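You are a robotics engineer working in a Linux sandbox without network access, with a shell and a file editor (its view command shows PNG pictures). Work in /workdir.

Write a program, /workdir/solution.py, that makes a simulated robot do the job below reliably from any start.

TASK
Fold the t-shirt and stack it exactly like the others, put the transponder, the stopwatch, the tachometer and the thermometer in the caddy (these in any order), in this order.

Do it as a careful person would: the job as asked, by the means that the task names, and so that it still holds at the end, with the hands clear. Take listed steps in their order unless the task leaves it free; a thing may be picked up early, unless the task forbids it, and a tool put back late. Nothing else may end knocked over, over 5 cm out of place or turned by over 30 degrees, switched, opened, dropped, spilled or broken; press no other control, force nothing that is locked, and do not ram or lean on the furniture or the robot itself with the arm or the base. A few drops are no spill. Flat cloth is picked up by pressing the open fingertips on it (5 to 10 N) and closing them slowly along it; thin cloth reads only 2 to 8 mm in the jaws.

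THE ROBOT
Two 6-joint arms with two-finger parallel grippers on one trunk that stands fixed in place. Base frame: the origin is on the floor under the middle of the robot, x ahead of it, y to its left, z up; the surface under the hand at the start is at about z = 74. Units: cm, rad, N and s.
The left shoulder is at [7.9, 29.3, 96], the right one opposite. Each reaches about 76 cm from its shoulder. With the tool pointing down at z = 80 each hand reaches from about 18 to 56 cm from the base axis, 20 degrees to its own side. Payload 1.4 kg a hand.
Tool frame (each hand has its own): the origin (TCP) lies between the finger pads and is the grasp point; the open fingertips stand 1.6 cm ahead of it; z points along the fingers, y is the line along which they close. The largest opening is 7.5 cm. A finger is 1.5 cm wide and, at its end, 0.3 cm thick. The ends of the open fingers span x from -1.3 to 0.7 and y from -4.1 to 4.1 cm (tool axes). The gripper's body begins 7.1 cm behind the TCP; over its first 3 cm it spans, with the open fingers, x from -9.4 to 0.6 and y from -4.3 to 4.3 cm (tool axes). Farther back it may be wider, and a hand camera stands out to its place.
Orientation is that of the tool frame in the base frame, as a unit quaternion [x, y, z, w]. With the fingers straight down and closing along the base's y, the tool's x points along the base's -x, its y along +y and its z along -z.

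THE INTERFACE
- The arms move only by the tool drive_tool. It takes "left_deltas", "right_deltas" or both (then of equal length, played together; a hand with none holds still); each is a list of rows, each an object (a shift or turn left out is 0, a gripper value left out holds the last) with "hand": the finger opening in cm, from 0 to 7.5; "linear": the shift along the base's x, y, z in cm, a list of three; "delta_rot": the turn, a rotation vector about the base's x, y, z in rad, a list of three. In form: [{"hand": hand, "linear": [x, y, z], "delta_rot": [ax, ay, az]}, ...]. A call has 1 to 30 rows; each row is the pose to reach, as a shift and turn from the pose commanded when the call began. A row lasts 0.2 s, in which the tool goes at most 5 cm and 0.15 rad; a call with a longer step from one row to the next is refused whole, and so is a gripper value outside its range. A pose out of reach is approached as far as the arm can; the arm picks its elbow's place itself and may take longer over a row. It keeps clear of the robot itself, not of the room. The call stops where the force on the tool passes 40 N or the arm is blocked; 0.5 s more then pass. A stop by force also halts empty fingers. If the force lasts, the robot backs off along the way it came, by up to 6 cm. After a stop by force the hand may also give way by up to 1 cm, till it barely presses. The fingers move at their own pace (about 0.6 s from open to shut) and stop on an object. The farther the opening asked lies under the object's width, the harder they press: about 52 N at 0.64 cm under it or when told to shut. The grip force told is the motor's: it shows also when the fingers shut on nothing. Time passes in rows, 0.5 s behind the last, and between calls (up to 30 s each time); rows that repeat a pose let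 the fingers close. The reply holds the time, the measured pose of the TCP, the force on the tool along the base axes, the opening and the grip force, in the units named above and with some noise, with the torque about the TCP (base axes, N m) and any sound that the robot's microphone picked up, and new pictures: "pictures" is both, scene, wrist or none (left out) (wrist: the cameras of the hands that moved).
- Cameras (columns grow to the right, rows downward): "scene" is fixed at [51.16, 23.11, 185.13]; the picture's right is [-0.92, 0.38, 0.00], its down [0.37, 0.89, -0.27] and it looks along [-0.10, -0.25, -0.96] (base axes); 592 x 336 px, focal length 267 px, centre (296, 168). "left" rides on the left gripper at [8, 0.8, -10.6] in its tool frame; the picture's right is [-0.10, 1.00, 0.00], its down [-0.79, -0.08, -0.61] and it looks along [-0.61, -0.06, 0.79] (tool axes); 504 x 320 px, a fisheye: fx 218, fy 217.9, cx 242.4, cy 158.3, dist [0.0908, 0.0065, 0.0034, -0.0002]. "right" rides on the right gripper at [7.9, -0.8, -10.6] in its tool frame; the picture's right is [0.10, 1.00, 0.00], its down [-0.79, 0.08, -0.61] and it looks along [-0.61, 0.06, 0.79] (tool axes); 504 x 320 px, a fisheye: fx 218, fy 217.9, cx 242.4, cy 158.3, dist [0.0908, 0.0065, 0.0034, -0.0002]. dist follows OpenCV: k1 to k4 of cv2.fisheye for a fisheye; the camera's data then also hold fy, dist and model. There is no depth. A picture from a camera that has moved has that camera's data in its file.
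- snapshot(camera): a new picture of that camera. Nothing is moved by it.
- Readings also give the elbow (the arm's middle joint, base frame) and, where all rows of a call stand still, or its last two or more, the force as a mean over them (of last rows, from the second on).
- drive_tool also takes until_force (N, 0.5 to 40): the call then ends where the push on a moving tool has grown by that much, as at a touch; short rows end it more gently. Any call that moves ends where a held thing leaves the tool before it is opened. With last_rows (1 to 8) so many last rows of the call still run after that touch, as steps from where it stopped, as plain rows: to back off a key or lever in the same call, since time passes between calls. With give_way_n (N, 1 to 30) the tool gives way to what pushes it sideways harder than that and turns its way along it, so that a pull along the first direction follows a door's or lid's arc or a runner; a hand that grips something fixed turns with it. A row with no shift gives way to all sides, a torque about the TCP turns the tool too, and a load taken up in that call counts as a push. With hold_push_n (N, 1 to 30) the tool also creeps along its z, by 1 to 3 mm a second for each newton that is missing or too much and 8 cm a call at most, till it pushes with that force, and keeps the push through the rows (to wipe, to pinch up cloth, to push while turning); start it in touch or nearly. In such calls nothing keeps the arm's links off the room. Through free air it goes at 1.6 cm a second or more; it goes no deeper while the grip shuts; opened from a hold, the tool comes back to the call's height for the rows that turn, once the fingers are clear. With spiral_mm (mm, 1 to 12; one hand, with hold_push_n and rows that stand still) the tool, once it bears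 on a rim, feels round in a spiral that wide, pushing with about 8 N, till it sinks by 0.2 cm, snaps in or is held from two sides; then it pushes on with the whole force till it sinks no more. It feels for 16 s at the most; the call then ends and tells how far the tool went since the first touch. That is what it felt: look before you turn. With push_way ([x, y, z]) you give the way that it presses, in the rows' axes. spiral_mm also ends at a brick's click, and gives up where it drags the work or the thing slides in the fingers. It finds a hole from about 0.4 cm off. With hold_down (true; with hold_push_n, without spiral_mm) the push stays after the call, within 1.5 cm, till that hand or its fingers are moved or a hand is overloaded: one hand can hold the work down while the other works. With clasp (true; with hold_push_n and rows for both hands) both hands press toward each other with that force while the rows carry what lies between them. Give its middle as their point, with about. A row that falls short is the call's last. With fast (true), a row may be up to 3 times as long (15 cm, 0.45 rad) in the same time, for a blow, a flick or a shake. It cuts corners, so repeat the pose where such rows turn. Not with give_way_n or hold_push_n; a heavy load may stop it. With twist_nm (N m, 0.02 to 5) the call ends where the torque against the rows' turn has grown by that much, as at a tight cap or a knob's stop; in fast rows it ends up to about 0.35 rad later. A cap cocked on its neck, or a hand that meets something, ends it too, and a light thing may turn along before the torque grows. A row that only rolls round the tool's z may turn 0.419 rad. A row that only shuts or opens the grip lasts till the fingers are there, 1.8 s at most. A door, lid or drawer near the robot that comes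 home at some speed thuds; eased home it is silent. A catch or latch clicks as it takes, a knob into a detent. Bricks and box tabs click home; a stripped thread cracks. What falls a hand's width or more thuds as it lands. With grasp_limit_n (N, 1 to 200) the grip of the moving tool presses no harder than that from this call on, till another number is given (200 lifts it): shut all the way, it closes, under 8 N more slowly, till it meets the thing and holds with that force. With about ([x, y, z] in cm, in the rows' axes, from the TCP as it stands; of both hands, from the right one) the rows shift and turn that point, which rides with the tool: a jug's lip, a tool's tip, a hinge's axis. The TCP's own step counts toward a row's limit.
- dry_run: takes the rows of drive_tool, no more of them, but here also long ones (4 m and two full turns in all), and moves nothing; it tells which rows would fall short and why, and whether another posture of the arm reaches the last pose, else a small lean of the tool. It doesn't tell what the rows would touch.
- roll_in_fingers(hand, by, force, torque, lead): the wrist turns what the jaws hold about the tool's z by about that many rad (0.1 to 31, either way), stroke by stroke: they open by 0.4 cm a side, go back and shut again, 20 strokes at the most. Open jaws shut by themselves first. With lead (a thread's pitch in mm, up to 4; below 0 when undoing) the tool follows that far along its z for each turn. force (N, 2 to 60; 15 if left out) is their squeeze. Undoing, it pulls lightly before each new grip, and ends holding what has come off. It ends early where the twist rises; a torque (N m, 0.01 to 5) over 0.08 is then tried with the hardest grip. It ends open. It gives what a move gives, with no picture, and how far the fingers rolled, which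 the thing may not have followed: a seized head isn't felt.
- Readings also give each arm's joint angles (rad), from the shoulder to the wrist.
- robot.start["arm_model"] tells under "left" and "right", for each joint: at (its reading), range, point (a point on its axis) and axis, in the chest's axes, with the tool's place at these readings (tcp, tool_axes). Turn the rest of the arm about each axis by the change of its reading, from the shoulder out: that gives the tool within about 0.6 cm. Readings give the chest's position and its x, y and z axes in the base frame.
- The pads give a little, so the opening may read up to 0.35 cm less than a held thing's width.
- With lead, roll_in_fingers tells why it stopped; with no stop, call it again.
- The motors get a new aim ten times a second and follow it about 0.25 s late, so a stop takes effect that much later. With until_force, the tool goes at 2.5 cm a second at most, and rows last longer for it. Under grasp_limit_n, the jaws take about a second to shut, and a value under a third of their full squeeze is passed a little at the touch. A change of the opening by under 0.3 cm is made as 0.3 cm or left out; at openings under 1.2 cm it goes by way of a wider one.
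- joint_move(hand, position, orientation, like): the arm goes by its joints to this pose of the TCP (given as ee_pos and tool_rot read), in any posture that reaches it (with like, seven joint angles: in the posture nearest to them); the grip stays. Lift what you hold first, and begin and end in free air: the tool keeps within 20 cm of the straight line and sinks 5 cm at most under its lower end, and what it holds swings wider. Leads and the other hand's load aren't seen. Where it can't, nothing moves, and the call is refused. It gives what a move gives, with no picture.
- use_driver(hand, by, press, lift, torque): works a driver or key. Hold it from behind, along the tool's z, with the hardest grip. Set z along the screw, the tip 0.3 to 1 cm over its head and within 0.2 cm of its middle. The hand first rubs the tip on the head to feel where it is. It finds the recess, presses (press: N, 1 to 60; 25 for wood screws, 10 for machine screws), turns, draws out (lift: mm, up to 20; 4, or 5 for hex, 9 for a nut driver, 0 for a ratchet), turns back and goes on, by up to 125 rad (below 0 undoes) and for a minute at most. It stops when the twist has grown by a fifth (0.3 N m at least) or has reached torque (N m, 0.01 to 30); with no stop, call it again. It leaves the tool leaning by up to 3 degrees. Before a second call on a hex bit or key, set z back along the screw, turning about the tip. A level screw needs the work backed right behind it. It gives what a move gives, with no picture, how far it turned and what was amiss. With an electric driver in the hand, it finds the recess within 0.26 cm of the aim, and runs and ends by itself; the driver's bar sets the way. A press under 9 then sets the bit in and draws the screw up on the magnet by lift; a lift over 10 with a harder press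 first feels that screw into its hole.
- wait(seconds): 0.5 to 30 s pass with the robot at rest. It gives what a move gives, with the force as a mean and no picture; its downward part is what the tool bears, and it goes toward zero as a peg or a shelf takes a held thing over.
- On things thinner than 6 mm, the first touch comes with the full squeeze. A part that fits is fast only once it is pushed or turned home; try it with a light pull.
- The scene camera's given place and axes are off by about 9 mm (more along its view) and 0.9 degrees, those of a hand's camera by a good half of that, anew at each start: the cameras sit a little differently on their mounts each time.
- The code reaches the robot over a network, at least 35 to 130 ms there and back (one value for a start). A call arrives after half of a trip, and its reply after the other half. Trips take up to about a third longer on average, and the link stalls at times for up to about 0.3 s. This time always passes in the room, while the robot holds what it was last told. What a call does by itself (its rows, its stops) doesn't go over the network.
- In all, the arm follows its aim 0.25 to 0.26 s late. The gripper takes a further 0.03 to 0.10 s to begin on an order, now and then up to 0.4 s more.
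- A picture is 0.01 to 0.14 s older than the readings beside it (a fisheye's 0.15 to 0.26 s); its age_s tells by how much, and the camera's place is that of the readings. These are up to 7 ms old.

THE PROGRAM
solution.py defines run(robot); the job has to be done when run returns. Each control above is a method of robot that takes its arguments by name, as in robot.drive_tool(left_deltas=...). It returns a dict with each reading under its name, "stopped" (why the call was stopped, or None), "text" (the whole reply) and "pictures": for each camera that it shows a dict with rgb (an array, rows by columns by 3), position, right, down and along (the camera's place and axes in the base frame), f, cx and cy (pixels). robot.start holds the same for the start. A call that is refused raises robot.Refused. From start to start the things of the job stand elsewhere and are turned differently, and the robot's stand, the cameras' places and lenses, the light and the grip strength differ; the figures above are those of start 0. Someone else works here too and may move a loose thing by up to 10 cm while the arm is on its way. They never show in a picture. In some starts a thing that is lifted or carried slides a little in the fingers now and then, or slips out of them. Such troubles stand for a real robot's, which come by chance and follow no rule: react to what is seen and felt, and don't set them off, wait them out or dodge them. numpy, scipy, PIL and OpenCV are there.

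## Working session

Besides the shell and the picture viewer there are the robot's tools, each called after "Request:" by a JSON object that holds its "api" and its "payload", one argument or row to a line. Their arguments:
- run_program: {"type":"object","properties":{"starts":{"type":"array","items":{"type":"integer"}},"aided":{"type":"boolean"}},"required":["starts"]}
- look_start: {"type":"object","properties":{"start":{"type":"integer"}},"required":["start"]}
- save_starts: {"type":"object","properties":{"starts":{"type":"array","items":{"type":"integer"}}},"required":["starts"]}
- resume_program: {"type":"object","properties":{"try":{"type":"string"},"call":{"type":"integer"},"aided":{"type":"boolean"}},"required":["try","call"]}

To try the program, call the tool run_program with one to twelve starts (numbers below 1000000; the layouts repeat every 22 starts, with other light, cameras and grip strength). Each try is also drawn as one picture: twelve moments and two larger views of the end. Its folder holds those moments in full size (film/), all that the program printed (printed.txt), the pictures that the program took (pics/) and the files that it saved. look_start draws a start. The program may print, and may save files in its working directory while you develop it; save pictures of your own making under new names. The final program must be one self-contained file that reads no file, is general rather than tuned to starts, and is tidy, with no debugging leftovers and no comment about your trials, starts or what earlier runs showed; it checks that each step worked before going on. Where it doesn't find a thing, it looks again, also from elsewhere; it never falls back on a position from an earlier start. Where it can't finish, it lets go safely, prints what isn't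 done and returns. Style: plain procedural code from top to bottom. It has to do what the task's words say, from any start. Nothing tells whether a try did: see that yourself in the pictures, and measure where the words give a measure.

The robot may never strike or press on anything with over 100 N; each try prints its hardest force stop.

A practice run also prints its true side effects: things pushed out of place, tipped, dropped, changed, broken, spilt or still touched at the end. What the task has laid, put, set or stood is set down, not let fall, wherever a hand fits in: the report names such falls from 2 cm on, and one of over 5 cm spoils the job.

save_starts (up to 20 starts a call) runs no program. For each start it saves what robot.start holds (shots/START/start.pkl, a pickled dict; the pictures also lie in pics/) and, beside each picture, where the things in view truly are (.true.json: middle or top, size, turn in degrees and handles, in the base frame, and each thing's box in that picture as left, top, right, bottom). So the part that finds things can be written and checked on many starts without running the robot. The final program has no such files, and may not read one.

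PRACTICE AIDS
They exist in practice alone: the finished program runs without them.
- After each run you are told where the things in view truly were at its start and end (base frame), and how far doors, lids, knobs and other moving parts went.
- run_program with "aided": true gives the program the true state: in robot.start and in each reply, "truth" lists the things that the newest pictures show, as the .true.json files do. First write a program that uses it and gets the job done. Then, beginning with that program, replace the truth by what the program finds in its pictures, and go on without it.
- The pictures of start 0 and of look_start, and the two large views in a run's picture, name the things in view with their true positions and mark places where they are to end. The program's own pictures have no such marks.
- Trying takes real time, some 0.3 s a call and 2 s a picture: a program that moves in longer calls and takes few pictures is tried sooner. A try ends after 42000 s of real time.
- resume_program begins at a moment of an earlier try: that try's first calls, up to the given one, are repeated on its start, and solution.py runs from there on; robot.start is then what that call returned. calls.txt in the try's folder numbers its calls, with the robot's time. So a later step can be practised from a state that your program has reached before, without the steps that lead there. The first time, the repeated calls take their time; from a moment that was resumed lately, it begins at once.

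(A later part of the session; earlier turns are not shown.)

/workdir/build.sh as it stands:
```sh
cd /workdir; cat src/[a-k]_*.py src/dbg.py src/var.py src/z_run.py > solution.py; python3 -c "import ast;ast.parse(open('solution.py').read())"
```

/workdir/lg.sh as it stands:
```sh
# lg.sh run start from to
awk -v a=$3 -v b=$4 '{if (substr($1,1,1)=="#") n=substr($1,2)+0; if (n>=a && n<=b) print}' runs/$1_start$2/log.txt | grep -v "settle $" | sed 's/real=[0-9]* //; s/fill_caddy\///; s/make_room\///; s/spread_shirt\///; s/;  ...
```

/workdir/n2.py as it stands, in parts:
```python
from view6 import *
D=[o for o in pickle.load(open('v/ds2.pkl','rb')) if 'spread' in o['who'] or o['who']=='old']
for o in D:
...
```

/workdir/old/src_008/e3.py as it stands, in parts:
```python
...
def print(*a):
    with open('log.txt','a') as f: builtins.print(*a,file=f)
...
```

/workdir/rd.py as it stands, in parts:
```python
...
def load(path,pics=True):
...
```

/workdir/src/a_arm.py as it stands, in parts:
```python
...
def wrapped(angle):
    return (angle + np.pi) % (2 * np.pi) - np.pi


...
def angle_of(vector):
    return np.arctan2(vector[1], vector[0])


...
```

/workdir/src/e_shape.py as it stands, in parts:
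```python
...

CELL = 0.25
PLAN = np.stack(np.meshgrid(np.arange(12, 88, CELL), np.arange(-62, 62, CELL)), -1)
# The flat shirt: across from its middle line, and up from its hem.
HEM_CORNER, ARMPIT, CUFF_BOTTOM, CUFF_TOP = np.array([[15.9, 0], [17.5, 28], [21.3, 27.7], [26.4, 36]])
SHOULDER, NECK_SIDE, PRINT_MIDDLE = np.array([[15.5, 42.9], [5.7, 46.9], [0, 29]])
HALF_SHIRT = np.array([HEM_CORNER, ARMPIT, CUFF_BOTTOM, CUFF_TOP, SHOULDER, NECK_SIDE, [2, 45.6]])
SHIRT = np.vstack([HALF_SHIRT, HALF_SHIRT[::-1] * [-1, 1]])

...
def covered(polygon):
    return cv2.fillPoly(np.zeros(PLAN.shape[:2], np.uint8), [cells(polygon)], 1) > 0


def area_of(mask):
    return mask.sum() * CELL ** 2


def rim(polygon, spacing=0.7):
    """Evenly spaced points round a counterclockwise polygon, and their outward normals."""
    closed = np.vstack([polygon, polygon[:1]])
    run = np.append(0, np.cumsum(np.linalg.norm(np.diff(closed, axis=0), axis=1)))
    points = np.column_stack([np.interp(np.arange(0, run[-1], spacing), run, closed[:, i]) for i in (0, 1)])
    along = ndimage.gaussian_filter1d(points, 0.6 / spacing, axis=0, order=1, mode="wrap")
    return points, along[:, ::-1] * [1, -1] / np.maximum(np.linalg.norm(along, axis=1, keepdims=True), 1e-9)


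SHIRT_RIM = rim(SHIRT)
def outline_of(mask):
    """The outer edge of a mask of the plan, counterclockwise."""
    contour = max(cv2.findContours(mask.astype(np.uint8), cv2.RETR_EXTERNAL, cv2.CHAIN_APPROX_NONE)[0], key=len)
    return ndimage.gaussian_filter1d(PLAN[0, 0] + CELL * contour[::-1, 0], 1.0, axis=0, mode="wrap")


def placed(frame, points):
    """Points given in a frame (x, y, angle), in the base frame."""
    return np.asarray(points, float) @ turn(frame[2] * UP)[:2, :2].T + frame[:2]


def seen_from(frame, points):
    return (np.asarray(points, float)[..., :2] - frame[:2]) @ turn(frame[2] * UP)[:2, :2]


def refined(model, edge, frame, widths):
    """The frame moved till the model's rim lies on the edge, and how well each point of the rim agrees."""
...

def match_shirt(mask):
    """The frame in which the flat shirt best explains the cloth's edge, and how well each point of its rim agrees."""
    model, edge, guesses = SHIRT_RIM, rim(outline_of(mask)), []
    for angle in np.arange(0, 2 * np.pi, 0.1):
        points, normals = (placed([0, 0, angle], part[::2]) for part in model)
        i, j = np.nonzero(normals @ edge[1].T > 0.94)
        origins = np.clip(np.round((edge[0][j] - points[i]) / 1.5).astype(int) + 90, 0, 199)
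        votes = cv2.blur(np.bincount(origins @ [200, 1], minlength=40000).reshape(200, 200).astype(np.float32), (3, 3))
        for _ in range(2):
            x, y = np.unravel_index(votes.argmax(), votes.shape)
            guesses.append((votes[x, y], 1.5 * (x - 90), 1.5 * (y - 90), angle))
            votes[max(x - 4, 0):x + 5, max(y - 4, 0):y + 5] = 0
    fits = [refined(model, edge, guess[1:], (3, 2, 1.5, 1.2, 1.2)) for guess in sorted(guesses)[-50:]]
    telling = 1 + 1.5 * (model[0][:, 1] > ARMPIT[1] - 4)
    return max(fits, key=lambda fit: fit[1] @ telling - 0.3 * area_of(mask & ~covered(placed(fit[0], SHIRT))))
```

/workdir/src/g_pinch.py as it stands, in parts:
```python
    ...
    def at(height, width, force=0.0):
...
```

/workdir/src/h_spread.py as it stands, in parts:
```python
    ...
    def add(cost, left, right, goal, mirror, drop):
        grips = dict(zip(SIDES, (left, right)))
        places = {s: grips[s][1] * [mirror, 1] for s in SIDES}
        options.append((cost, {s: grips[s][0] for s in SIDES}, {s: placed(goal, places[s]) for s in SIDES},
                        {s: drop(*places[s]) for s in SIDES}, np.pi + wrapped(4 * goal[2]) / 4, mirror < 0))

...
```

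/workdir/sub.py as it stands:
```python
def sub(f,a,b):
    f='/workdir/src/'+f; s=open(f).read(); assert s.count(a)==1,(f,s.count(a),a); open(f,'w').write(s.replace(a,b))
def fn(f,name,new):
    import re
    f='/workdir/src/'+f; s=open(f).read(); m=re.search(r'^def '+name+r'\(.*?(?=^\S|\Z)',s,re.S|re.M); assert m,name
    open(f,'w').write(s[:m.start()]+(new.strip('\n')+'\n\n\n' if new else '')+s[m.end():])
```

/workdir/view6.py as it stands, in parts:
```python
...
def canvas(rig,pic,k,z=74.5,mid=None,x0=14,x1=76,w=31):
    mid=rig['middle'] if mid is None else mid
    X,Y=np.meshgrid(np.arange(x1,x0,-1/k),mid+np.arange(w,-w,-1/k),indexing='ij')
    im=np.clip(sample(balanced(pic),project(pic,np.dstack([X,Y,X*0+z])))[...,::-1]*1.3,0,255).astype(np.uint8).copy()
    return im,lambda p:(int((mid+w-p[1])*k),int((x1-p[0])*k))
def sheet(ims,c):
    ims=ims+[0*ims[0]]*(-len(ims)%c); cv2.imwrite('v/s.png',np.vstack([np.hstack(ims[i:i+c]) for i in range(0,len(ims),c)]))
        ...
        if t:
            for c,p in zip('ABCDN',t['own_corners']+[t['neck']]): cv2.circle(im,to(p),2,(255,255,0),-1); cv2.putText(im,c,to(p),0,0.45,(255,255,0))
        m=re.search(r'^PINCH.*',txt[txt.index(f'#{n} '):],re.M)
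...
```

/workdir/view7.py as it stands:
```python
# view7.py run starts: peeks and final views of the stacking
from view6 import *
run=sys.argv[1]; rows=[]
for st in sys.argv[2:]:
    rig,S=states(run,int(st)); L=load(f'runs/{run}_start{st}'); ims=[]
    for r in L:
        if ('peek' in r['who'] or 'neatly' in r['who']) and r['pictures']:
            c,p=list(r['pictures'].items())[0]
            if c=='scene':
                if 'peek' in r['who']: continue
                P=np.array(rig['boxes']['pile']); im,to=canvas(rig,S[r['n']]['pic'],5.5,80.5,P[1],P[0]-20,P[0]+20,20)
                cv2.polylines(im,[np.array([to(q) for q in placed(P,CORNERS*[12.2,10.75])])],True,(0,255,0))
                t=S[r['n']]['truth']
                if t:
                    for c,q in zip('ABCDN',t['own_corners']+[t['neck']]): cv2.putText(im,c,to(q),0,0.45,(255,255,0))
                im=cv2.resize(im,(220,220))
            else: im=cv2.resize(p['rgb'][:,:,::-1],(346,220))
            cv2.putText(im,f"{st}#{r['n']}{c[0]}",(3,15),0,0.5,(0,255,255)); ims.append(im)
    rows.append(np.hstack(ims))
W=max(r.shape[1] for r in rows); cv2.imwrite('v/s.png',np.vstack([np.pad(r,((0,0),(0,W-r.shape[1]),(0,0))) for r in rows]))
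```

View /workdir/v/s.png

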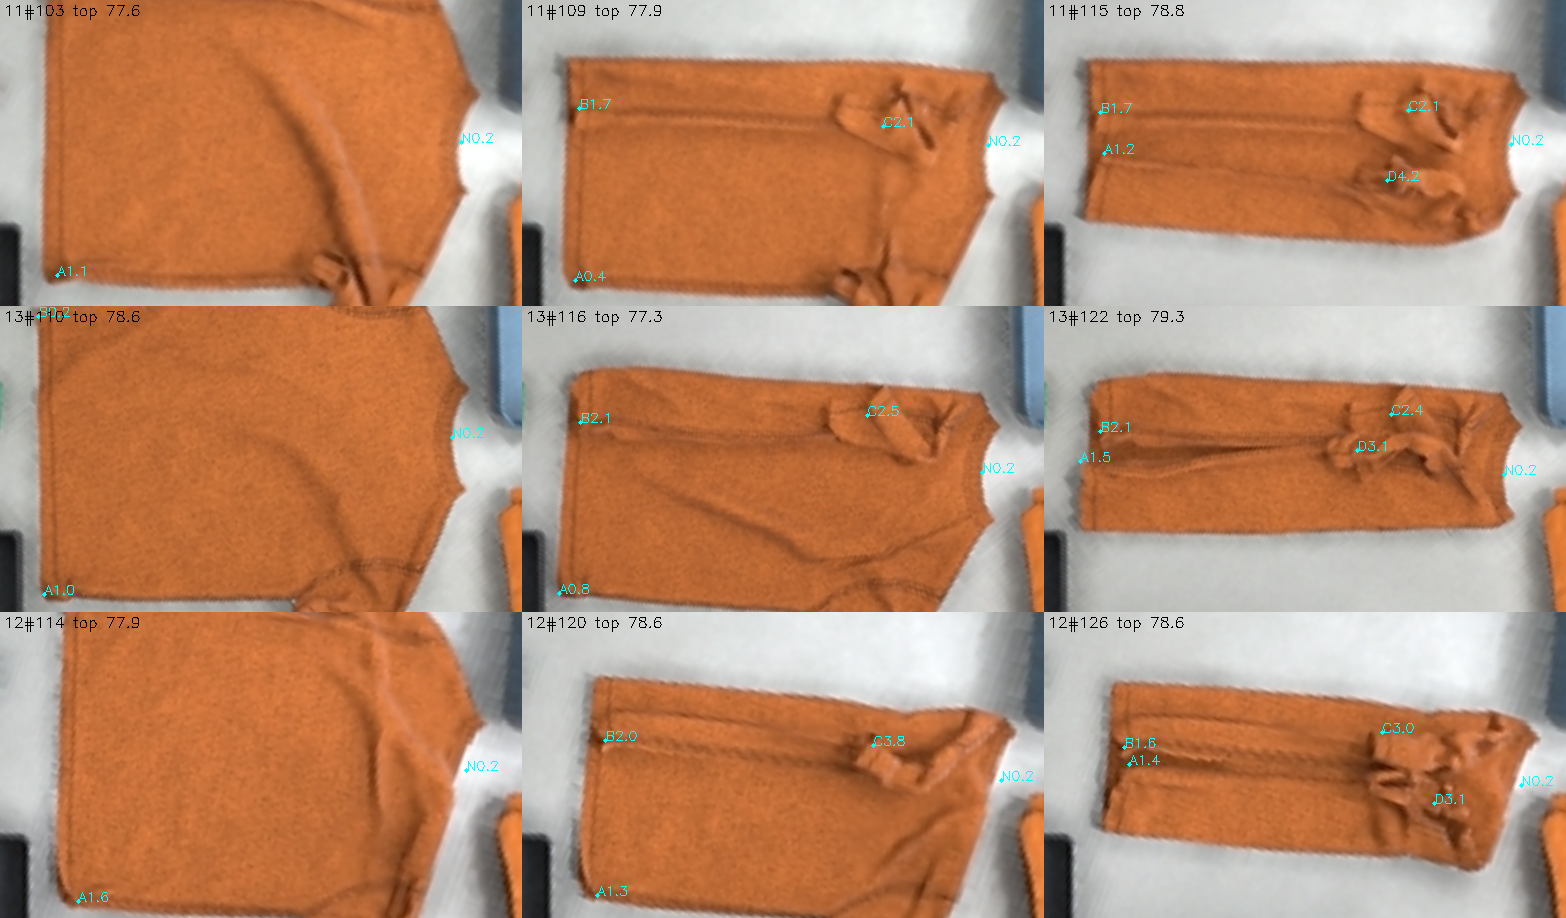

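```bash
cd /workdir; export OMP_NUM_THREADS=1; python3 - <<'E'
from sub import *
sub('e_shape.py','''SHOULDER, NECK_SIDE, PRINT_MIDDLE = np.array([[15.5, 42.9], [5.7, 46.9], [0, 29]])
HALF_SHIRT = np.array([HEM_CORNER, ARMPIT, CUFF_BOTTOM, CUFF_TOP, SHOULDER, NECK_SIDE, [2, 45.6]])
SHIRT = np.vstack([HALF_SHIRT, HALF_SHIRT[::-1] * [-1, 1]])''','''SHOULDER, NECK_SIDE, NECK, PRINT_MIDDLE = np.array([[15.5, 42.7], [5.6, 47], [0, 45.7], [0, 29]])
HALF_SHIRT = np.array([HEM_CORNER, ARMPIT, CUFF_BOTTOM, CUFF_TOP, SHOULDER, NECK_SIDE, [2.4, 45.9]])
SHIRT = np.vstack([[0, 0], HALF_SHIRT, NECK, HALF_SHIRT[::-1] * [-1, 1]])''')
fn('e_shape.py','match_shirt','''
def fit_stretch(mask, centre, radius, frame=None):
    """Finds the shirt's rim round centre on the cloth's edge, about where the frame has it.

    Gives the frame of the shirt as that stretch shows it, and how badly it fits."""
    (points, normals), part = rim(outline_of(mask)), np.linalg.norm(SHIRT_RIM[0] - centre, axis=1) < radius
    index = (np.arange(len(points))[:, None] + np.flatnonzero(part)) % len(points)
    turns = (normals @ COMPLEX)[index] / (SHIRT_RIM[1][part] @ COMPLEX)
    angles, middles, middle = np.angle(turns.mean(1)), points[index].mean(1), SHIRT_RIM[0][part].mean(0)
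    misfits = wrapped(np.angle(turns) - angles[:, None]).std(1)
    if frame is not None:
        misfits += (0.015 * np.maximum(np.linalg.norm(middles - placed(frame, middle), axis=1) - 4, 0)
                    + 0.3 * np.maximum(np.abs(wrapped(angles - frame[2])) - 0.3, 0))
    best = misfits.argmin()
    return np.append(middles[best] - placed([0, 0, angles[best]], middle), angles[best]), misfits[best]


def likely_frames(model, edge, angles):
    """The frames, at these angles, that put most of the model's rim on parts of the edge that run the same way."""
    guesses = []
    for angle in angles:
        points, normals = (placed([0, 0, angle], part[::2]) for part in model)
        i, j = np.nonzero(normals @ edge[1].T > 0.94)
        origins = np.clip(np.round((edge[0][j] - points[i]) / 1.5).astype(int) + 90, 0, 199)
        votes = cv2.blur(np.bincount(origins @ [200, 1], minlength=40000).reshape(200, 200).astype(np.float32), (3, 3))
        for _ in range(2):
            x, y = np.unravel_index(votes.argmax(), votes.shape)
            guesses.append((votes[x, y], 1.5 * (x - 90), 1.5 * (y - 90), angle))
            votes[max(x - 4, 0):x + 5, max(y - 4, 0):y + 5] = 0
    return [guess[1:] for guess in sorted(guesses)[-30:]]


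def match_shirt(mask):
    """The frame in which the shirt, flat or with its shoulders doubled over, best explains the cloth's edge; and how well."""
    edge, (neck, misfit), fits = rim(outline_of(mask)), fit_stretch(mask, NECK, 10.5), []
    angles = neck[2] + np.arange(-0.4, 0.45, 0.1) if misfit < NECK_SEEN else np.arange(0, 2 * np.pi, 0.1)
    for length in (47, 36, 32.5)[:1 if misfit < NECK_SEEN else 3]:
        shape = np.minimum(SHIRT, [np.inf, length])
        model = rim(shape)
        for guess in likely_frames(model, edge, angles):
            frame, weight = refined(model, edge, guess, (3, 2, 1.5, 1.2, 1.2))
            score = weight.sum() / len(edge[0]) - area_of(mask & ~covered(placed(frame, shape))) / OUTW
            fits.append((frame, score, length))
    return max(fits, key=lambda fit: fit[1])
''')
sub('e_shape.py','CELL = 0.25\n','CELL = 0.25\nCOMPLEX = np.array([1, 1j])\nNECK_SEEN = 0.17\nOUTW = 1500\n')
E
sh build.sh; cat > n3.py <<'E'
from view6 import *
D=[o for o in pickle.load(open('v/ds2.pkl','rb')) if ('spread' in o['who'] or o['who']=='old') and area_of(o['mask'])>900]
def true_angle(t):
    A,B,C,Dd=np.array(t['own_corners'])[:,:2]; return angle_of((C+Dd+2*np.array(t['neck'][:2]))/4-(A+B)/2)-np.pi/2
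ims=[]; import time; t0=time.time(); R=[]
for o in D:
    fr,sc,ln=match_shirt(o['mask']); e=wrapped(fr[2]-true_angle(o['truth'])); nk,mf=fit_stretch(o['mask'],NECK,10.5); R.append((fr,sc,ln))
    nd=np.linalg.norm(placed(nk,NECK)-o['truth']['neck'][:2])
    if nd>4 and mf<0.2: print('false neck',o['tag'],round(mf,3))
    if abs(e)>0.5 or ln<47:
        im,to=canvas(o['rig'],o['pic'],2.4); cv2.polylines(im,[np.array([to(p) for p in placed(fr,np.minimum(SHIRT,[99,ln]))])],True,(0,0,255) if abs(e)>.5 else (0,160,0))
        cv2.putText(im,f"{o['tag']} {sc:.2f}",(3,12),0,0.4,(0,0,0)); cv2.putText(im,f"{area_of(o['mask']):.0f} n{mf:.2f}",(3,145),0,0.4,(0,0,0)); ims.append(im)
print(len(D),(time.time()-t0)/len(D),np.percentile([r[1] for r in R],[2,10,30,50,90]).round(2).tolist()); sheet(ims,11); pickle.dump(R,open('v/fr.pkl','wb'))
E
python3 n3.py
```

```text
false neck 08.10#38 0.197
false neck 10.7#51 0.175
false neck 17.1#79 0.188
false neck 17.2#68 0.185
false neck 18.17#116 0.171
false neck 18.18#94 0.188
false neck 18.20#102 0.141
188 0.10846762961529671 [0.37, 0.42, 0.5, 0.58, 0.77]
```

View /workdir/v/s.png

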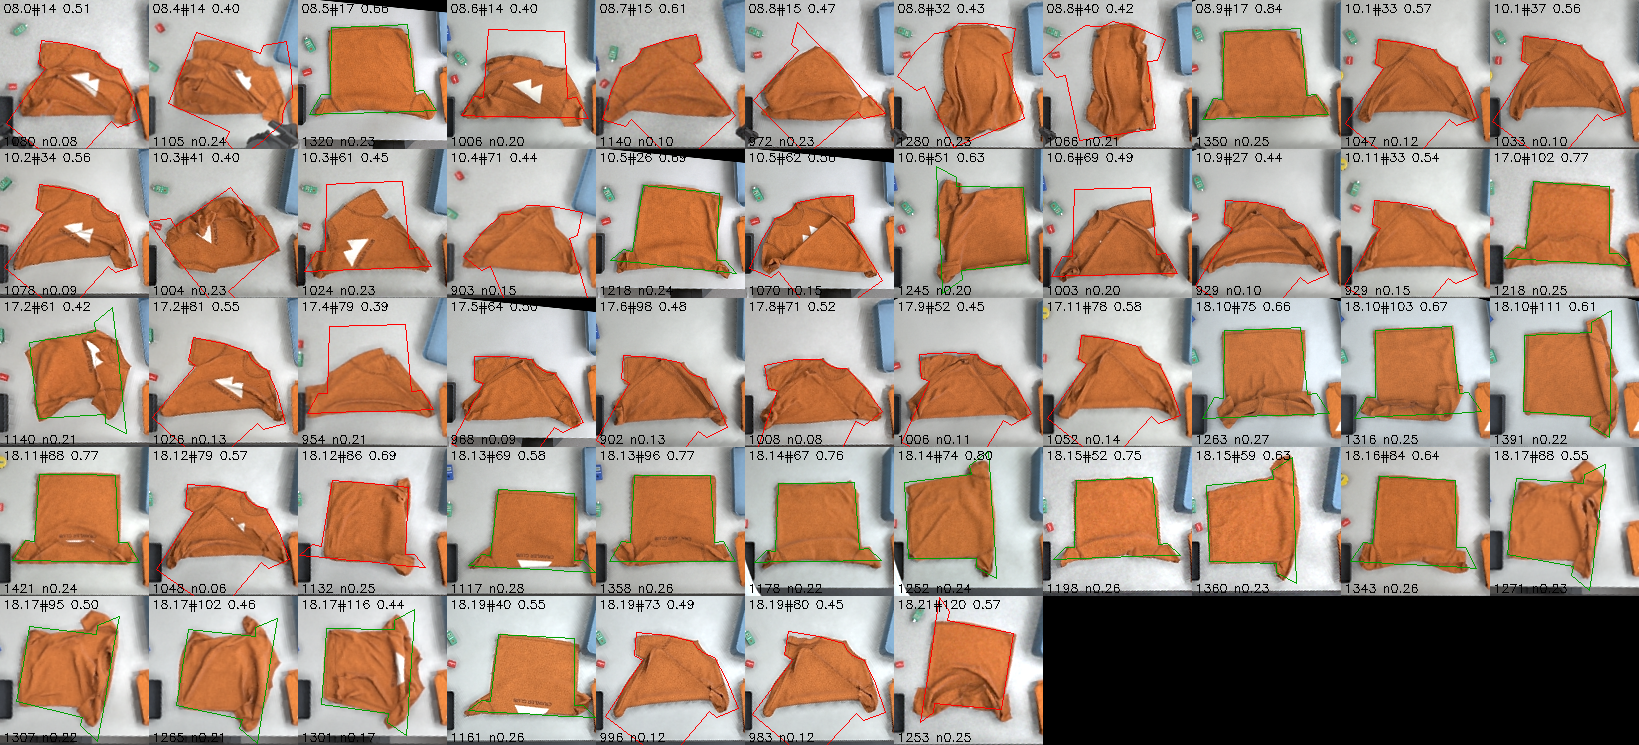

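```bash
cd /workdir; export OMP_NUM_THREADS=1; python3 - <<'E'
from sub import *
sub('e_shape.py','def rim(polygon, spacing=0.7):','def rim(polygon, spacing=0.5):')
sub('e_shape.py','''SHIRT = np.vstack([[0, 0], HALF_SHIRT, NECK, HALF_SHIRT[::-1] * [-1, 1]])''','''SHIRT = np.vstack([[0, 0], HALF_SHIRT, NECK, HALF_SHIRT[::-1] * [-1, 1]])
HALF_DOUBLED = np.array([HEM_CORNER, ARMPIT, [22, 29.5], [23, 38], [18, 38], [14, 35]])
DOUBLED = [np.minimum(SHIRT, [np.inf, 33]), np.vstack([HALF_DOUBLED, HALF_DOUBLED[::-1] * [-1, 1]])]''')
sub('e_shape.py','part[::2]','part[::3]')
sub('e_shape.py','NECK_SEEN = 0.17\nOUTW = 1500\n','NECK_SEEN = 0.16\n')
fn('e_shape.py','match_shirt','''
def match_shirt(mask):
    """The frame in which the shirt, flat or with its shoulders doubled over, best explains the cloth's edge; and how well."""
    edge, (neck, misfit), fits = rim(outline_of(mask)), fit_stretch(mask, NECK, 12), []
    angles = neck[2] + np.arange(-0.4, 0.45, 0.1) if misfit < NECK_SEEN else np.arange(0, 2 * np.pi, 0.1)
    for shape in [SHIRT] if misfit < NECK_SEEN else [SHIRT] + DOUBLED:
        model = rim(shape)
        for guess in likely_frames(model, edge, angles):
            frame, weight = refined(model, edge, guess, (3, 2, 1.5, 1.2, 1.2))
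            inside = covered(placed(frame, shape))
            fits.append((frame, weight @ (1 + 0.6 * (model[0][:, 1] > ARMPIT[1] - 4)) / len(edge[0])
                         - area_of(mask & ~inside) / 600 - area_of(inside & ~mask) / 4000, shape))
    return max(fits, key=lambda fit: fit[1])
''')
s=open('n3.py').read().replace('NECK,10.5','NECK,12').replace('if abs(e)>0.5 or ln<47:','if (abs(e)>0.5 or ln is not SHIRT) and (mf>NECK_SEEN or nd>4):').replace('np.minimum(SHIRT,[99,ln])','ln').replace("round(mf,3))","round(mf,3),round(nd))"); open('n3.py','w').write(s)
E
sh build.sh; python3 n3.py
```

```text
false neck 08.11#35 0.195 12
false neck 10.4#54 0.175 40
false neck 10.6#51 0.187 11
false neck 17.1#79 0.172 11
false neck 17.2#68 0.198 14
false neck 18.18#94 0.191 13
false neck 18.18#101 0.2 12
false neck 18.20#102 0.151 11
188 0.18105337594417817 [0.35, 0.46, 0.59, 0.68, 0.96]
```

View /workdir/v/s.png

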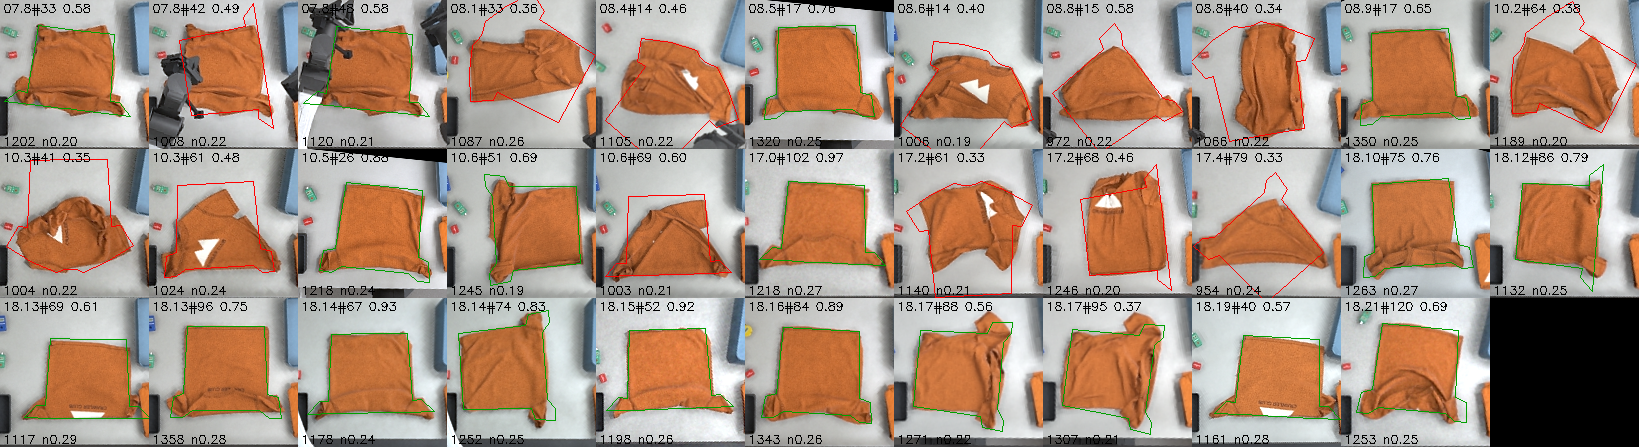

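```bash
cd /workdir; export OMP_NUM_THREADS=1; cat > n4.py <<'E'
from view6 import *
D=[o for o in pickle.load(open('v/ds2.pkl','rb')) if ('spread' in o['who'] or o['who']=='old') and area_of(o['mask'])>900]
R=pickle.load(open('v/fr.pkl','rb')); H=[];S=[]
for o,(fr,sc,sh) in zip(D,R):
    m=o['mask']; a=area_of(m); t=o['truth']
    if not (fit_stretch(m,NECK,12)[1]<.16 or a>1080 and sc>.5 or a>1280): continue
    for side in (1,-1):
        f,mf=fit_stretch(m,HEM_CORNER*side,11,fr); d=np.linalg.norm(np.array(t['own_corners'])[:2,:2]-placed(f,HEM_CORNER*side),axis=1)
        q=seen_from(f,t['own_corners'][d.argmin()])*[side,1]
        part=np.linalg.norm(SHIRT_RIM[0]-[13.9*side,2],axis=1)<12; w=refined([x[part] for x in SHIRT_RIM],rim(outline_of(m)),fr,(3,2,1.5,1,1))[1].mean()
        g,ms=fit_stretch(m,[3*side,45],10.3,fr); e=seen_from(g,t['neck'])-NECK
        H.append((mf,1-w,d.min(),*q)); S.append((ms,*e*[side,1],np.linalg.norm(placed(g,[11*side,42])-placed(f,[9*side,3]))-39.05,mf,d.min()))
H,S=np.array(H),np.array(S)
def tab(x,cols,edges):
    for a,b in zip(edges,edges[1:]):
        k=(x>=a)&(x<b); k.any() and print(f'  {a}-{b} n={k.sum()}',*[f'{n} {np.mean(c[k]):.2f}' if c.dtype==bool else f'{n} {np.percentile(c[k],[10,50,90])}' for n,c in cols.items()])
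print('hem stretch'); tab(H[:,0],dict(ok=H[:,2]<3,u=H[:,3],v=H[:,4]),[0,.08,.12,.16,.2,.25,.3,.4,.5,9])
print('hem icp'); tab(H[:,1],dict(ok=H[:,2]<3),[0,.04,.08,.12,.2,.3,.45,9])
print('shoulder'); tab(S[:,0],dict(ok=np.hypot(S[:,1],S[:,2])<2.5,u=S[:,1],v=S[:,2]),[0,.08,.12,.16,.2,.24,.28,.32,9])
k=(S[:,0]<.2)&(S[:,4]<.25); print('length'); tab(S[k,3],dict(ok=S[k,5]<3),[-30,-8,-6,-4,-3,-2,-1,0,1,9])
E
python3 n4.py
```

```text
hem stretch
  0-0.08 n=35 ok 0.86 u [12.9 15.7 16.2] v [-0.6 -0.1  0.4]
  0.08-0.12 n=81 ok 0.91 u [13.5 15.3 16.3] v [-0.6  0.1  1.2]
  0.12-0.16 n=45 ok 0.93 u [13.4 15.5 16.4] v [-0.4  0.6  1.7]
  0.16-0.2 n=32 ok 0.75 u [12.7 14.8 16.2] v [-0.2  0.8  3.7]
  0.2-0.25 n=32 ok 0.41 u [ 9.7 14.3 15.9] v [-0.4  1.6  7.5]
  0.25-0.3 n=20 ok 0.25 u [ 7.9 12.6 15.9] v [-0.6  1.7  4.9]
  0.3-0.4 n=28 ok 0.36 u [ 8.1 11.7 16.8] v [-0.1  1.4  5. ]
  0.4-0.5 n=17 ok 0.24 u [ 5.4 14.3 16.4] v [-0.7  2.7  7.5]
  0.5-9 n=48 ok 0.29 u [-15.   10.1  16.7] v [-1.6  0.4 23.5]
hem icp
  0-0.04 n=53 ok 0.89
  0.04-0.08 n=95 ok 0.89
  0.08-0.12 n=31 ok 0.84
  0.12-0.2 n=41 ok 0.56
  0.2-0.3 n=32 ok 0.38
  0.3-0.45 n=36 ok 0.44
  0.45-9 n=50 ok 0.14
shoulder
  0-0.08 n=79 ok 1.00 u [-0.3  0.1  0.4] v [0.3 0.5 0.8]
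  0.08-0.12 n=93 ok 1.00 u [-0.7  0.   0.5] v [0.1 0.5 1. ]
  0.12-0.16 n=35 ok 1.00 u [-0.7  0.1  0.7] v [-0.1  0.9  1.1]
  0.16-0.2 n=26 ok 0.96 u [-1.4  0.6  1.5] v [-0.1  0.8  1.3]
  0.2-0.24 n=24 ok 0.88 u [-1.7 -0.2  1.2] v [-1.   0.3  1.2]
  0.24-0.28 n=12 ok 0.50 u [-4.6 -1.8  0.5] v [-3.  -0.2  0.5]
  0.28-0.32 n=24 ok 0.46 u [-7.4 -1.1  4.6] v [-3.9 -0.6  1.1]
  0.32-9 n=45 ok 0.11 u [-10.5  -1.4  11. ] v [-9.6 -6.7 -1.5]
length
  -30--8 n=3 ok 0.33
  -8--6 n=5 ok 0.60
  -6--4 n=13 ok 0.62
  -4--3 n=20 ok 0.75
  -3--2 n=21 ok 0.71
  -2--1 n=22 ok 0.73
  -1-0 n=39 ok 0.90
  0-1 n=12 ok 1.00
```

```bash
cd /workdir; export OMP_NUM_THREADS=1; sh lg.sh 018 15 112 135 250 | grep -v "^DRY" | grep -v "t=None"; grep -h "BOX basket" runs/017_start{0,1,2,3,4,5,6,7,8,9}/log.txt runs/018_start{10,11,12,13,14,15,16,17,18,19,20,21}/log.txt | cut -c11-52 | tr -s ' ' | tr '\n' ' '; python3 view7.py 018 15
```

```text
LOOK A[43.4 -15.3 76.7] B[52.5 -17.1 74.8] C[51.9 -11.2 75.5] D[41.6 -6.3 74.5] N[41.7 -19.8 74.2] top 79.1 open 0.26
PACKET 20.0 23.0
STACK length 23.3 width [-9.6 10.3] cost 2.06 {'left': 23.955489711789564, 'right': 23.72529020218705}
PINCH {'left': (array([37. , -1.2]), -0.8, [0.28, -0.18, -0.94], -2.35), 'right': (array([52.8, 0.2]), -2.2, [0.52, -0.24, -0.82], -0.33)}
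#113 t=319.9 stack_packet/pinch L[33.5 2. 76.4] F[0 1 4] g6.76/0 R[53.1 3.9 76.3] F[5 5 4] g6.79/0 
#114 t=320.8 stack_packet/pinch L[33.5 2.1 76.3] F[0 1 7] g6.74/0 R[53.1 3.9 76.1] F[0 0 6] g6.78/0 
#115 t=323.4 stack_packet/pinch L[35.5 0.5 75.4] F[-2 2 9] g0.19/59 R[52.5 1.4 76.2] F[3 3 8] g0.38/11 
#116 t=330.5 stack_packet/glide L[42.7 -27.5 101.3] F[-1 2 -1] g0.18/59 R[43.2 -46.3 103.6] F[-7 1 -4] g0.34/9 
PEEK A[37.7 -30.1 79. ] B[42.4 -50.7 83.9] C[43.2 -47.8 85.1] D[45.8 -31.8 84.8] N[42. -37.4 77.9] top 103.7 open 0.11
#120 t=336.2 stack_packet/glide L[21.5 -28.2 82.2] F[-2 4 1] g0.18/59 R[18.6 -46.9 81.7] F[1 3 0] g0.34/8 
LANDED {'left': array([0.4, -0.4, 1.3]), 'right': array([0.1, 0. , 0.1])} {'left': 8.863051132950517, 'right': -8.780386508358664}
PEEK A[32.8 -30.1 80.9] B[36.6 -50.2 79.1] C[35.9 -46.7 79.5] D[35.8 -31. 82. ] N[44. -37.1 78.1] top 83.1 open 0.29
#124 t=338.8 stack_packet/let_go L[22.7 -26. 93.3] F[-7 6 -1] g3.48/0 R[20.8 -49. 92.5] F[-1 3 -2] g3.54/0 
#125 t=343.7 lies_neatly/withdraw L[21.9 40.4 101. ] F[-1 -1 -2] g3.48/0 R[27.4 -27.4 101.1] F[-2 -1 -2] g7.5/0 
#128 t=346.7 lies_neatly/withdraw L[21.9 40.5 101. ] F[0 0 0] g3.48/0 R[27.4 -48.7 101. ] F[-2 4 -2] g7.5/0 
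JUTS [1.7 2. 3.2]
END False A[33. -30.1 80.9] B[36.6 -50.1 79.1] C[35.9 -46.6 79.6] D[36.1 -31. 82. ] N[43.9 -37. 77.6] top 82.9 open 0.29 [[42.5, -28.0, 77.9], [19.0, -30.0, 80.2], [19.4, -46.7, 80.2], [36.6, -50.1, 79.1]] [([29.6, -38.4, 77.1], -92.0), ([29.9, -38.6
PINCH {'right': (array([35.3, -42.2]), 1.56, [0.28, 0.05, -0.96], -0.0)}
#133 t=352.3 take_off_pile/pinch R[35.1 -45. 80.5] F[2 -2 6] g5.21/1 
#134 t=354.0 take_off_pile/pinch R[35.1 -43.2 80.5] F[1 -3 6] g0.64/20 
#135 t=357.0 take_off_pile R[35.2 -35.2 121.8] F[-2 0 -6] g0.62/19 
 [ 61.8 -38.1 0.1 14.9 11.5 82.4] Non  [ 62.5 -44.5 1.5 11.4 15.1 82.4] Non  [ 62.9 -38. 0.1 15. 11.6 82.4] Non  [ 62. -28.9 1.4 11.2 15.2 82.4] Non  [ 61.5 -40.5 1.3 11.6 15.1 82.4] Non  [ 62.2 -31.6 0. 9.2 11.4 82.4] Non  [ 64.7 -37.2 1.6 11.4 15.3 82.4] Non  [ 62.6 -29.4 0.2 15.2 11.6 82.4] Non  [ 60.4 -37.9 0.1 15.1 11.3 82.4] Non  [ 61.1 -34.2 1.6 11.5 15.1 82.4] Non  [ 61.9 -28.4 0.2 14.7 12.6 84.5] Non  [ 62.6 -41. 1.5 12.3 16.2 84.5] Non  [ 61.1 -37. 1.5 12.6 16. 84.5] Non  [ 62.2 -39.5 0. 16.1 12.3 84.5] Non  [ 59.9 -40.2 1.5 12. 15.6 84.5] Non  [ 62.4 -35.7 1.4 12.7 16.1 84.5] Non  [ 59.7 -35.4 0. 16.1 12.4 84.5] Non  [ 66.4 -42.6 0.1 16.2 12.8 84.5] Non  [ 60.5 -34.4 1.6 12.6 15.8 84.5] Non  [ 63.5 -33. 1.3 12.6 16.1 84.5] Non  [ 61.7 -40.8 0.2 16.2 12.2 84.5] Non  [ 63.2 -42. 1.3 12.6 16. 84.5] Non 
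```

View /workdir/v/s.png

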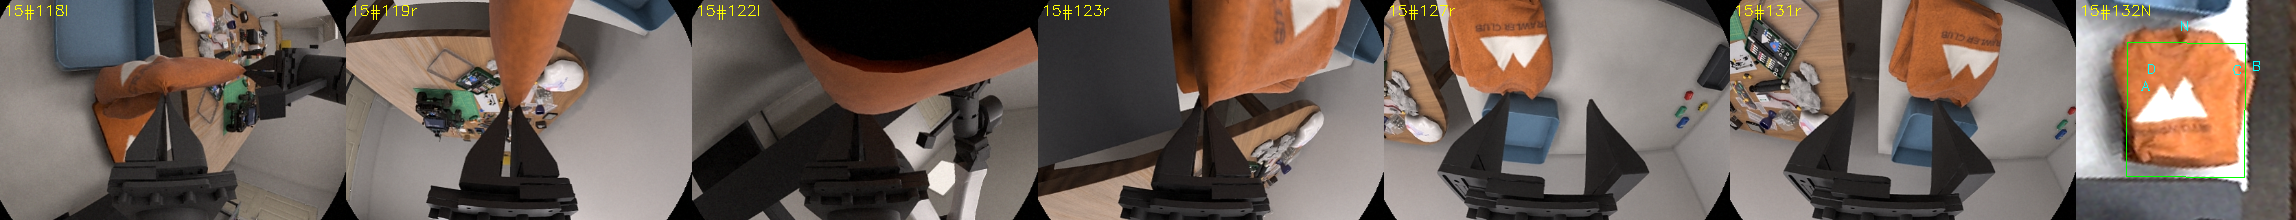

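```bash
cd /workdir; export OMP_NUM_THREADS=1; which gcc cc clang tcc; cat > rod.py <<'E'
# 2-D cross-section of cloth: heavy elastic chains with friction, batched
import numpy as np,cv2
def simulate(cases,n=30,dt=2.5e-4,frames=9):
    # case: length, grip (from end 0), Lgb, mu table, mu cloth, path [(t,s,h,angle)], release time
    m=len(cases); ds=np.array([c['length']/(n-1) for c in cases])[:,None]; gi=np.array([int(c['grip']/d) for c,d in zip(cases,ds[:,0])]); ar=np.arange(m)
    B=981*np.array([c['L']**3 for c in cases])[:,None]; mt=np.array([c['mt'] for c in cases])[:,None]; mc=np.array([c['mc'] for c in cases]); th=np.array([c.get('th',0.7) for c in cases])
    T=max(c['path'][-1][0] for c in cases)+1.0; ts=np.arange(-1,T,dt)
    P=np.array([[np.interp(ts,*np.array(c['path'])[:,[0,k]].T) for k in (1,2,3)] for c in cases]); rel=np.array([c['path'][-1][0]+.3 for c in cases])
    k=np.arange(n)-gi[:,None]-0.5; x=P[:,0,:1]+1j*P[:,1,:1]-np.sign(k)*ds/2-1j*(np.abs(k)-.5)*ds; v=0*x; out=[]; K=2.5e6
    far=np.abs(np.arange(n)[:,None]-np.arange(n-1)-.5)>2; shots=set(np.linspace(1/dt,len(ts)-1,frames).astype(int))
    for it,t in enumerate(ts):
        e=np.diff(x); l=np.abs(e); u=e/l; f=u*(K*(l-ds)+300*(np.diff(v)/u).real)
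        M=np.pad(B/ds**2*np.angle(u[:,1:]/u[:,:-1]),((0,0),(1,1))); f=f-1j*u*np.diff(M)/l
        a=np.diff(np.pad(f,((0,0),(1,1))))-981j-(4 if t>0 else 12)*v
        if it%60==0: b,i,j=np.nonzero((np.abs(x[:,:,None]-(x[:,None,1:]+x[:,None,:-1])/2)<2.6)&far)
        r=(x[b,i]-x[b,j])/e[b,j]; w=np.clip(r.real,0,1); d=(r-w)*e[b,j]; dn=np.abs(d)+1e-9; nn=d/dn; N=3e4*np.maximum(th[b]-dn,0)
        rv=(v[b,i]-v[b,j]*(1-w)-v[b,j+1]*w)/nn; F=nn*(N-(N>0)*60*rv.real-1j*np.clip(900*rv.imag,-mc[b]*N,mc[b]*N))
        np.add.at(a,(b,i),F); np.add.at(a,(b,j),-F*(1-w)); np.add.at(a,(b,j+1),-F*w)
        N=1e5*np.maximum(th[:,None]/2-x.imag,0); a+=1j*(N-(N>0)*200*v.imag)-np.clip(2000*v.real,-mt*N,mt*N)
        v+=a*dt; h=t<rel; c=P[:,0,it]+1j*P[:,1,it]; o=ds[:,0]/2*np.exp(-1j*P[:,2,it])
        for q,p in ((gi,c+o),(gi+1,c-o)): v[ar[h],q[h]]=((p-x[ar,q])/dt)[h]
        x+=v*dt
        if it in shots: out.append(x.copy())
    return np.array(out)
def draw(out,names,cols,x0=-26,x1=22,H=30,k=6.5):
    ims=[]
    for c,name in enumerate(names):
        im=np.full((int(H*k),int((x1-x0)*k),3),255,np.uint8); to=lambda z:np.round(np.c_[(z.real-x0)*k,(H-1-z.imag)*k]*8).astype(np.int32)
        for f in range(len(out)): cv2.polylines(im,[to(out[f,c])],False,(0,0,220) if f==len(out)-1 else (230-15*f,200-8*f,150),1,cv2.LINE_AA,3)
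        z=out[-1,c]; cv2.putText(im,f"{name} [{z.real.min():.1f},{z.real.max():.1f}] h{z.imag.max():.1f}",(2,12),0,0.42,(0,0,0)); ims.append(im)
    ims+=[ims[0]*0]*(-len(ims)%cols); cv2.imwrite('v/s.png',np.vstack([np.hstack(ims[i:i+cols]) for i in range(0,len(ims),cols)]))
def timed(pts,speed=16):
    p=np.array(pts,float); return np.c_[np.r_[0,np.cumsum(np.hypot(*np.diff(p[:,:2],axis=0).T))]/speed,p]
E
cat > r1.py <<'E'
from rod import *
cases=[];names=[]
for low in (0,4):
 for half,full in ((9.7,15.9),(11.2,25)):
  for L,mt,mc in ((1.7,.8,.5),(2.3,.8,.5),(3,.8,.5),(2.3,.35,.8),(2.3,1.2,1.2)):
    W=2*half; r=-half-low-3
    pts=[(r+26,W+17,0),(r+11,W+3-low/2,0),(r,W-low,0),(-half+2,W-low-2,0.1),(half-9,4.5 if low else 7,0.45),(half-.5,2.5,0.6)]
    cases.append(dict(length=2*full,grip=full-half,L=L,mt=mt,mc=mc,path=timed(pts))); names.append(f'low{low} L{L} mu{mt}/{mc}')
draw(simulate(cases),names,5)
E
time python3 r1.py
```

```text
which: no gcc in (/usr/local/sbin:/usr/local/bin:/usr/sbin:/usr/bin:/sbin:/bin)
which: no cc in (/usr/local/sbin:/usr/local/bin:/usr/sbin:/usr/bin:/sbin:/bin)
which: no clang in (/usr/local/sbin:/usr/local/bin:/usr/sbin:/usr/bin:/sbin:/bin)
which: no tcc in (/usr/local/sbin:/usr/local/bin:/usr/sbin:/usr/bin:/sbin:/bin)

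real	0m10.346s
user	0m10.186s
sys	0m0.109s
```

View /workdir/v/s.png

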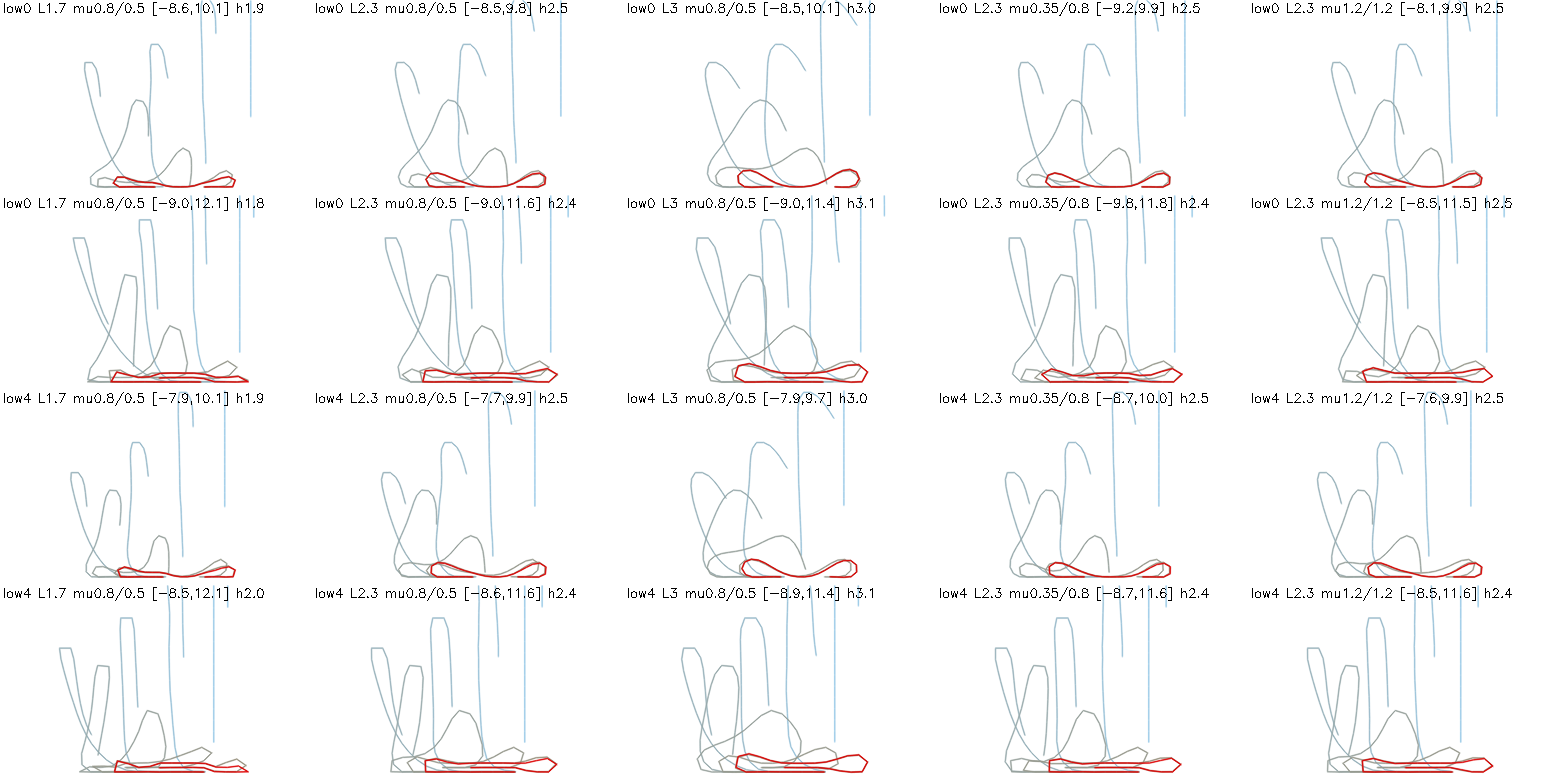

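```bash
cd /workdir; export OMP_NUM_THREADS=1; cat > r1.py <<'E'
from rod import *
cases=[];names=[]
for half,full in ((10,15.9),(11.2,25)):
  for L,mt,mc,ld in ((1.7,.8,.5,.6),(2.3,.8,.5,0),(3,.8,.5,0),(2.3,.35,.8,.6),(2.3,1.2,1.2,.6)):
    W=2*half; r=-half-7.5
    pts=[(r+26,W+17,0),(r+12,W+2.5,0),(r,W-1.5,0),(-half+3,W-3,0.1),(half-9,5,ld*.75),(half-.5,2.5,ld)]
    cases.append(dict(length=2*full,grip=full-half,L=L,mt=mt,mc=mc,path=timed(pts))); names.append(f'L{L} mu{mt}/{mc} lead{ld}')
for a0 in (0,0.5):
  for L,mt,mc in ((2.5,.8,.8),(3.3,.8,.8),(4,.8,.8),(5,.8,.8),(4,.35,.35)):
    pts=[(-11.5,27,a0),(-11.5,24,a0),(-4.5,20.5,a0),(4.5,10,.3),(9.5,5.5,-.2),(11.4,3.2,-.5)]
    cases.append(dict(length=46.5,grip=23,L=L,mt=mt,mc=mc,th=1.1,path=timed(pts,11))); names.append(f'stack a{a0} L{L} mu{mt}')
draw(simulate(cases),names,5)
E
time python3 r1.py
```

```text
real	0m9.889s
user	0m9.595s
sys	0m0.181s
```

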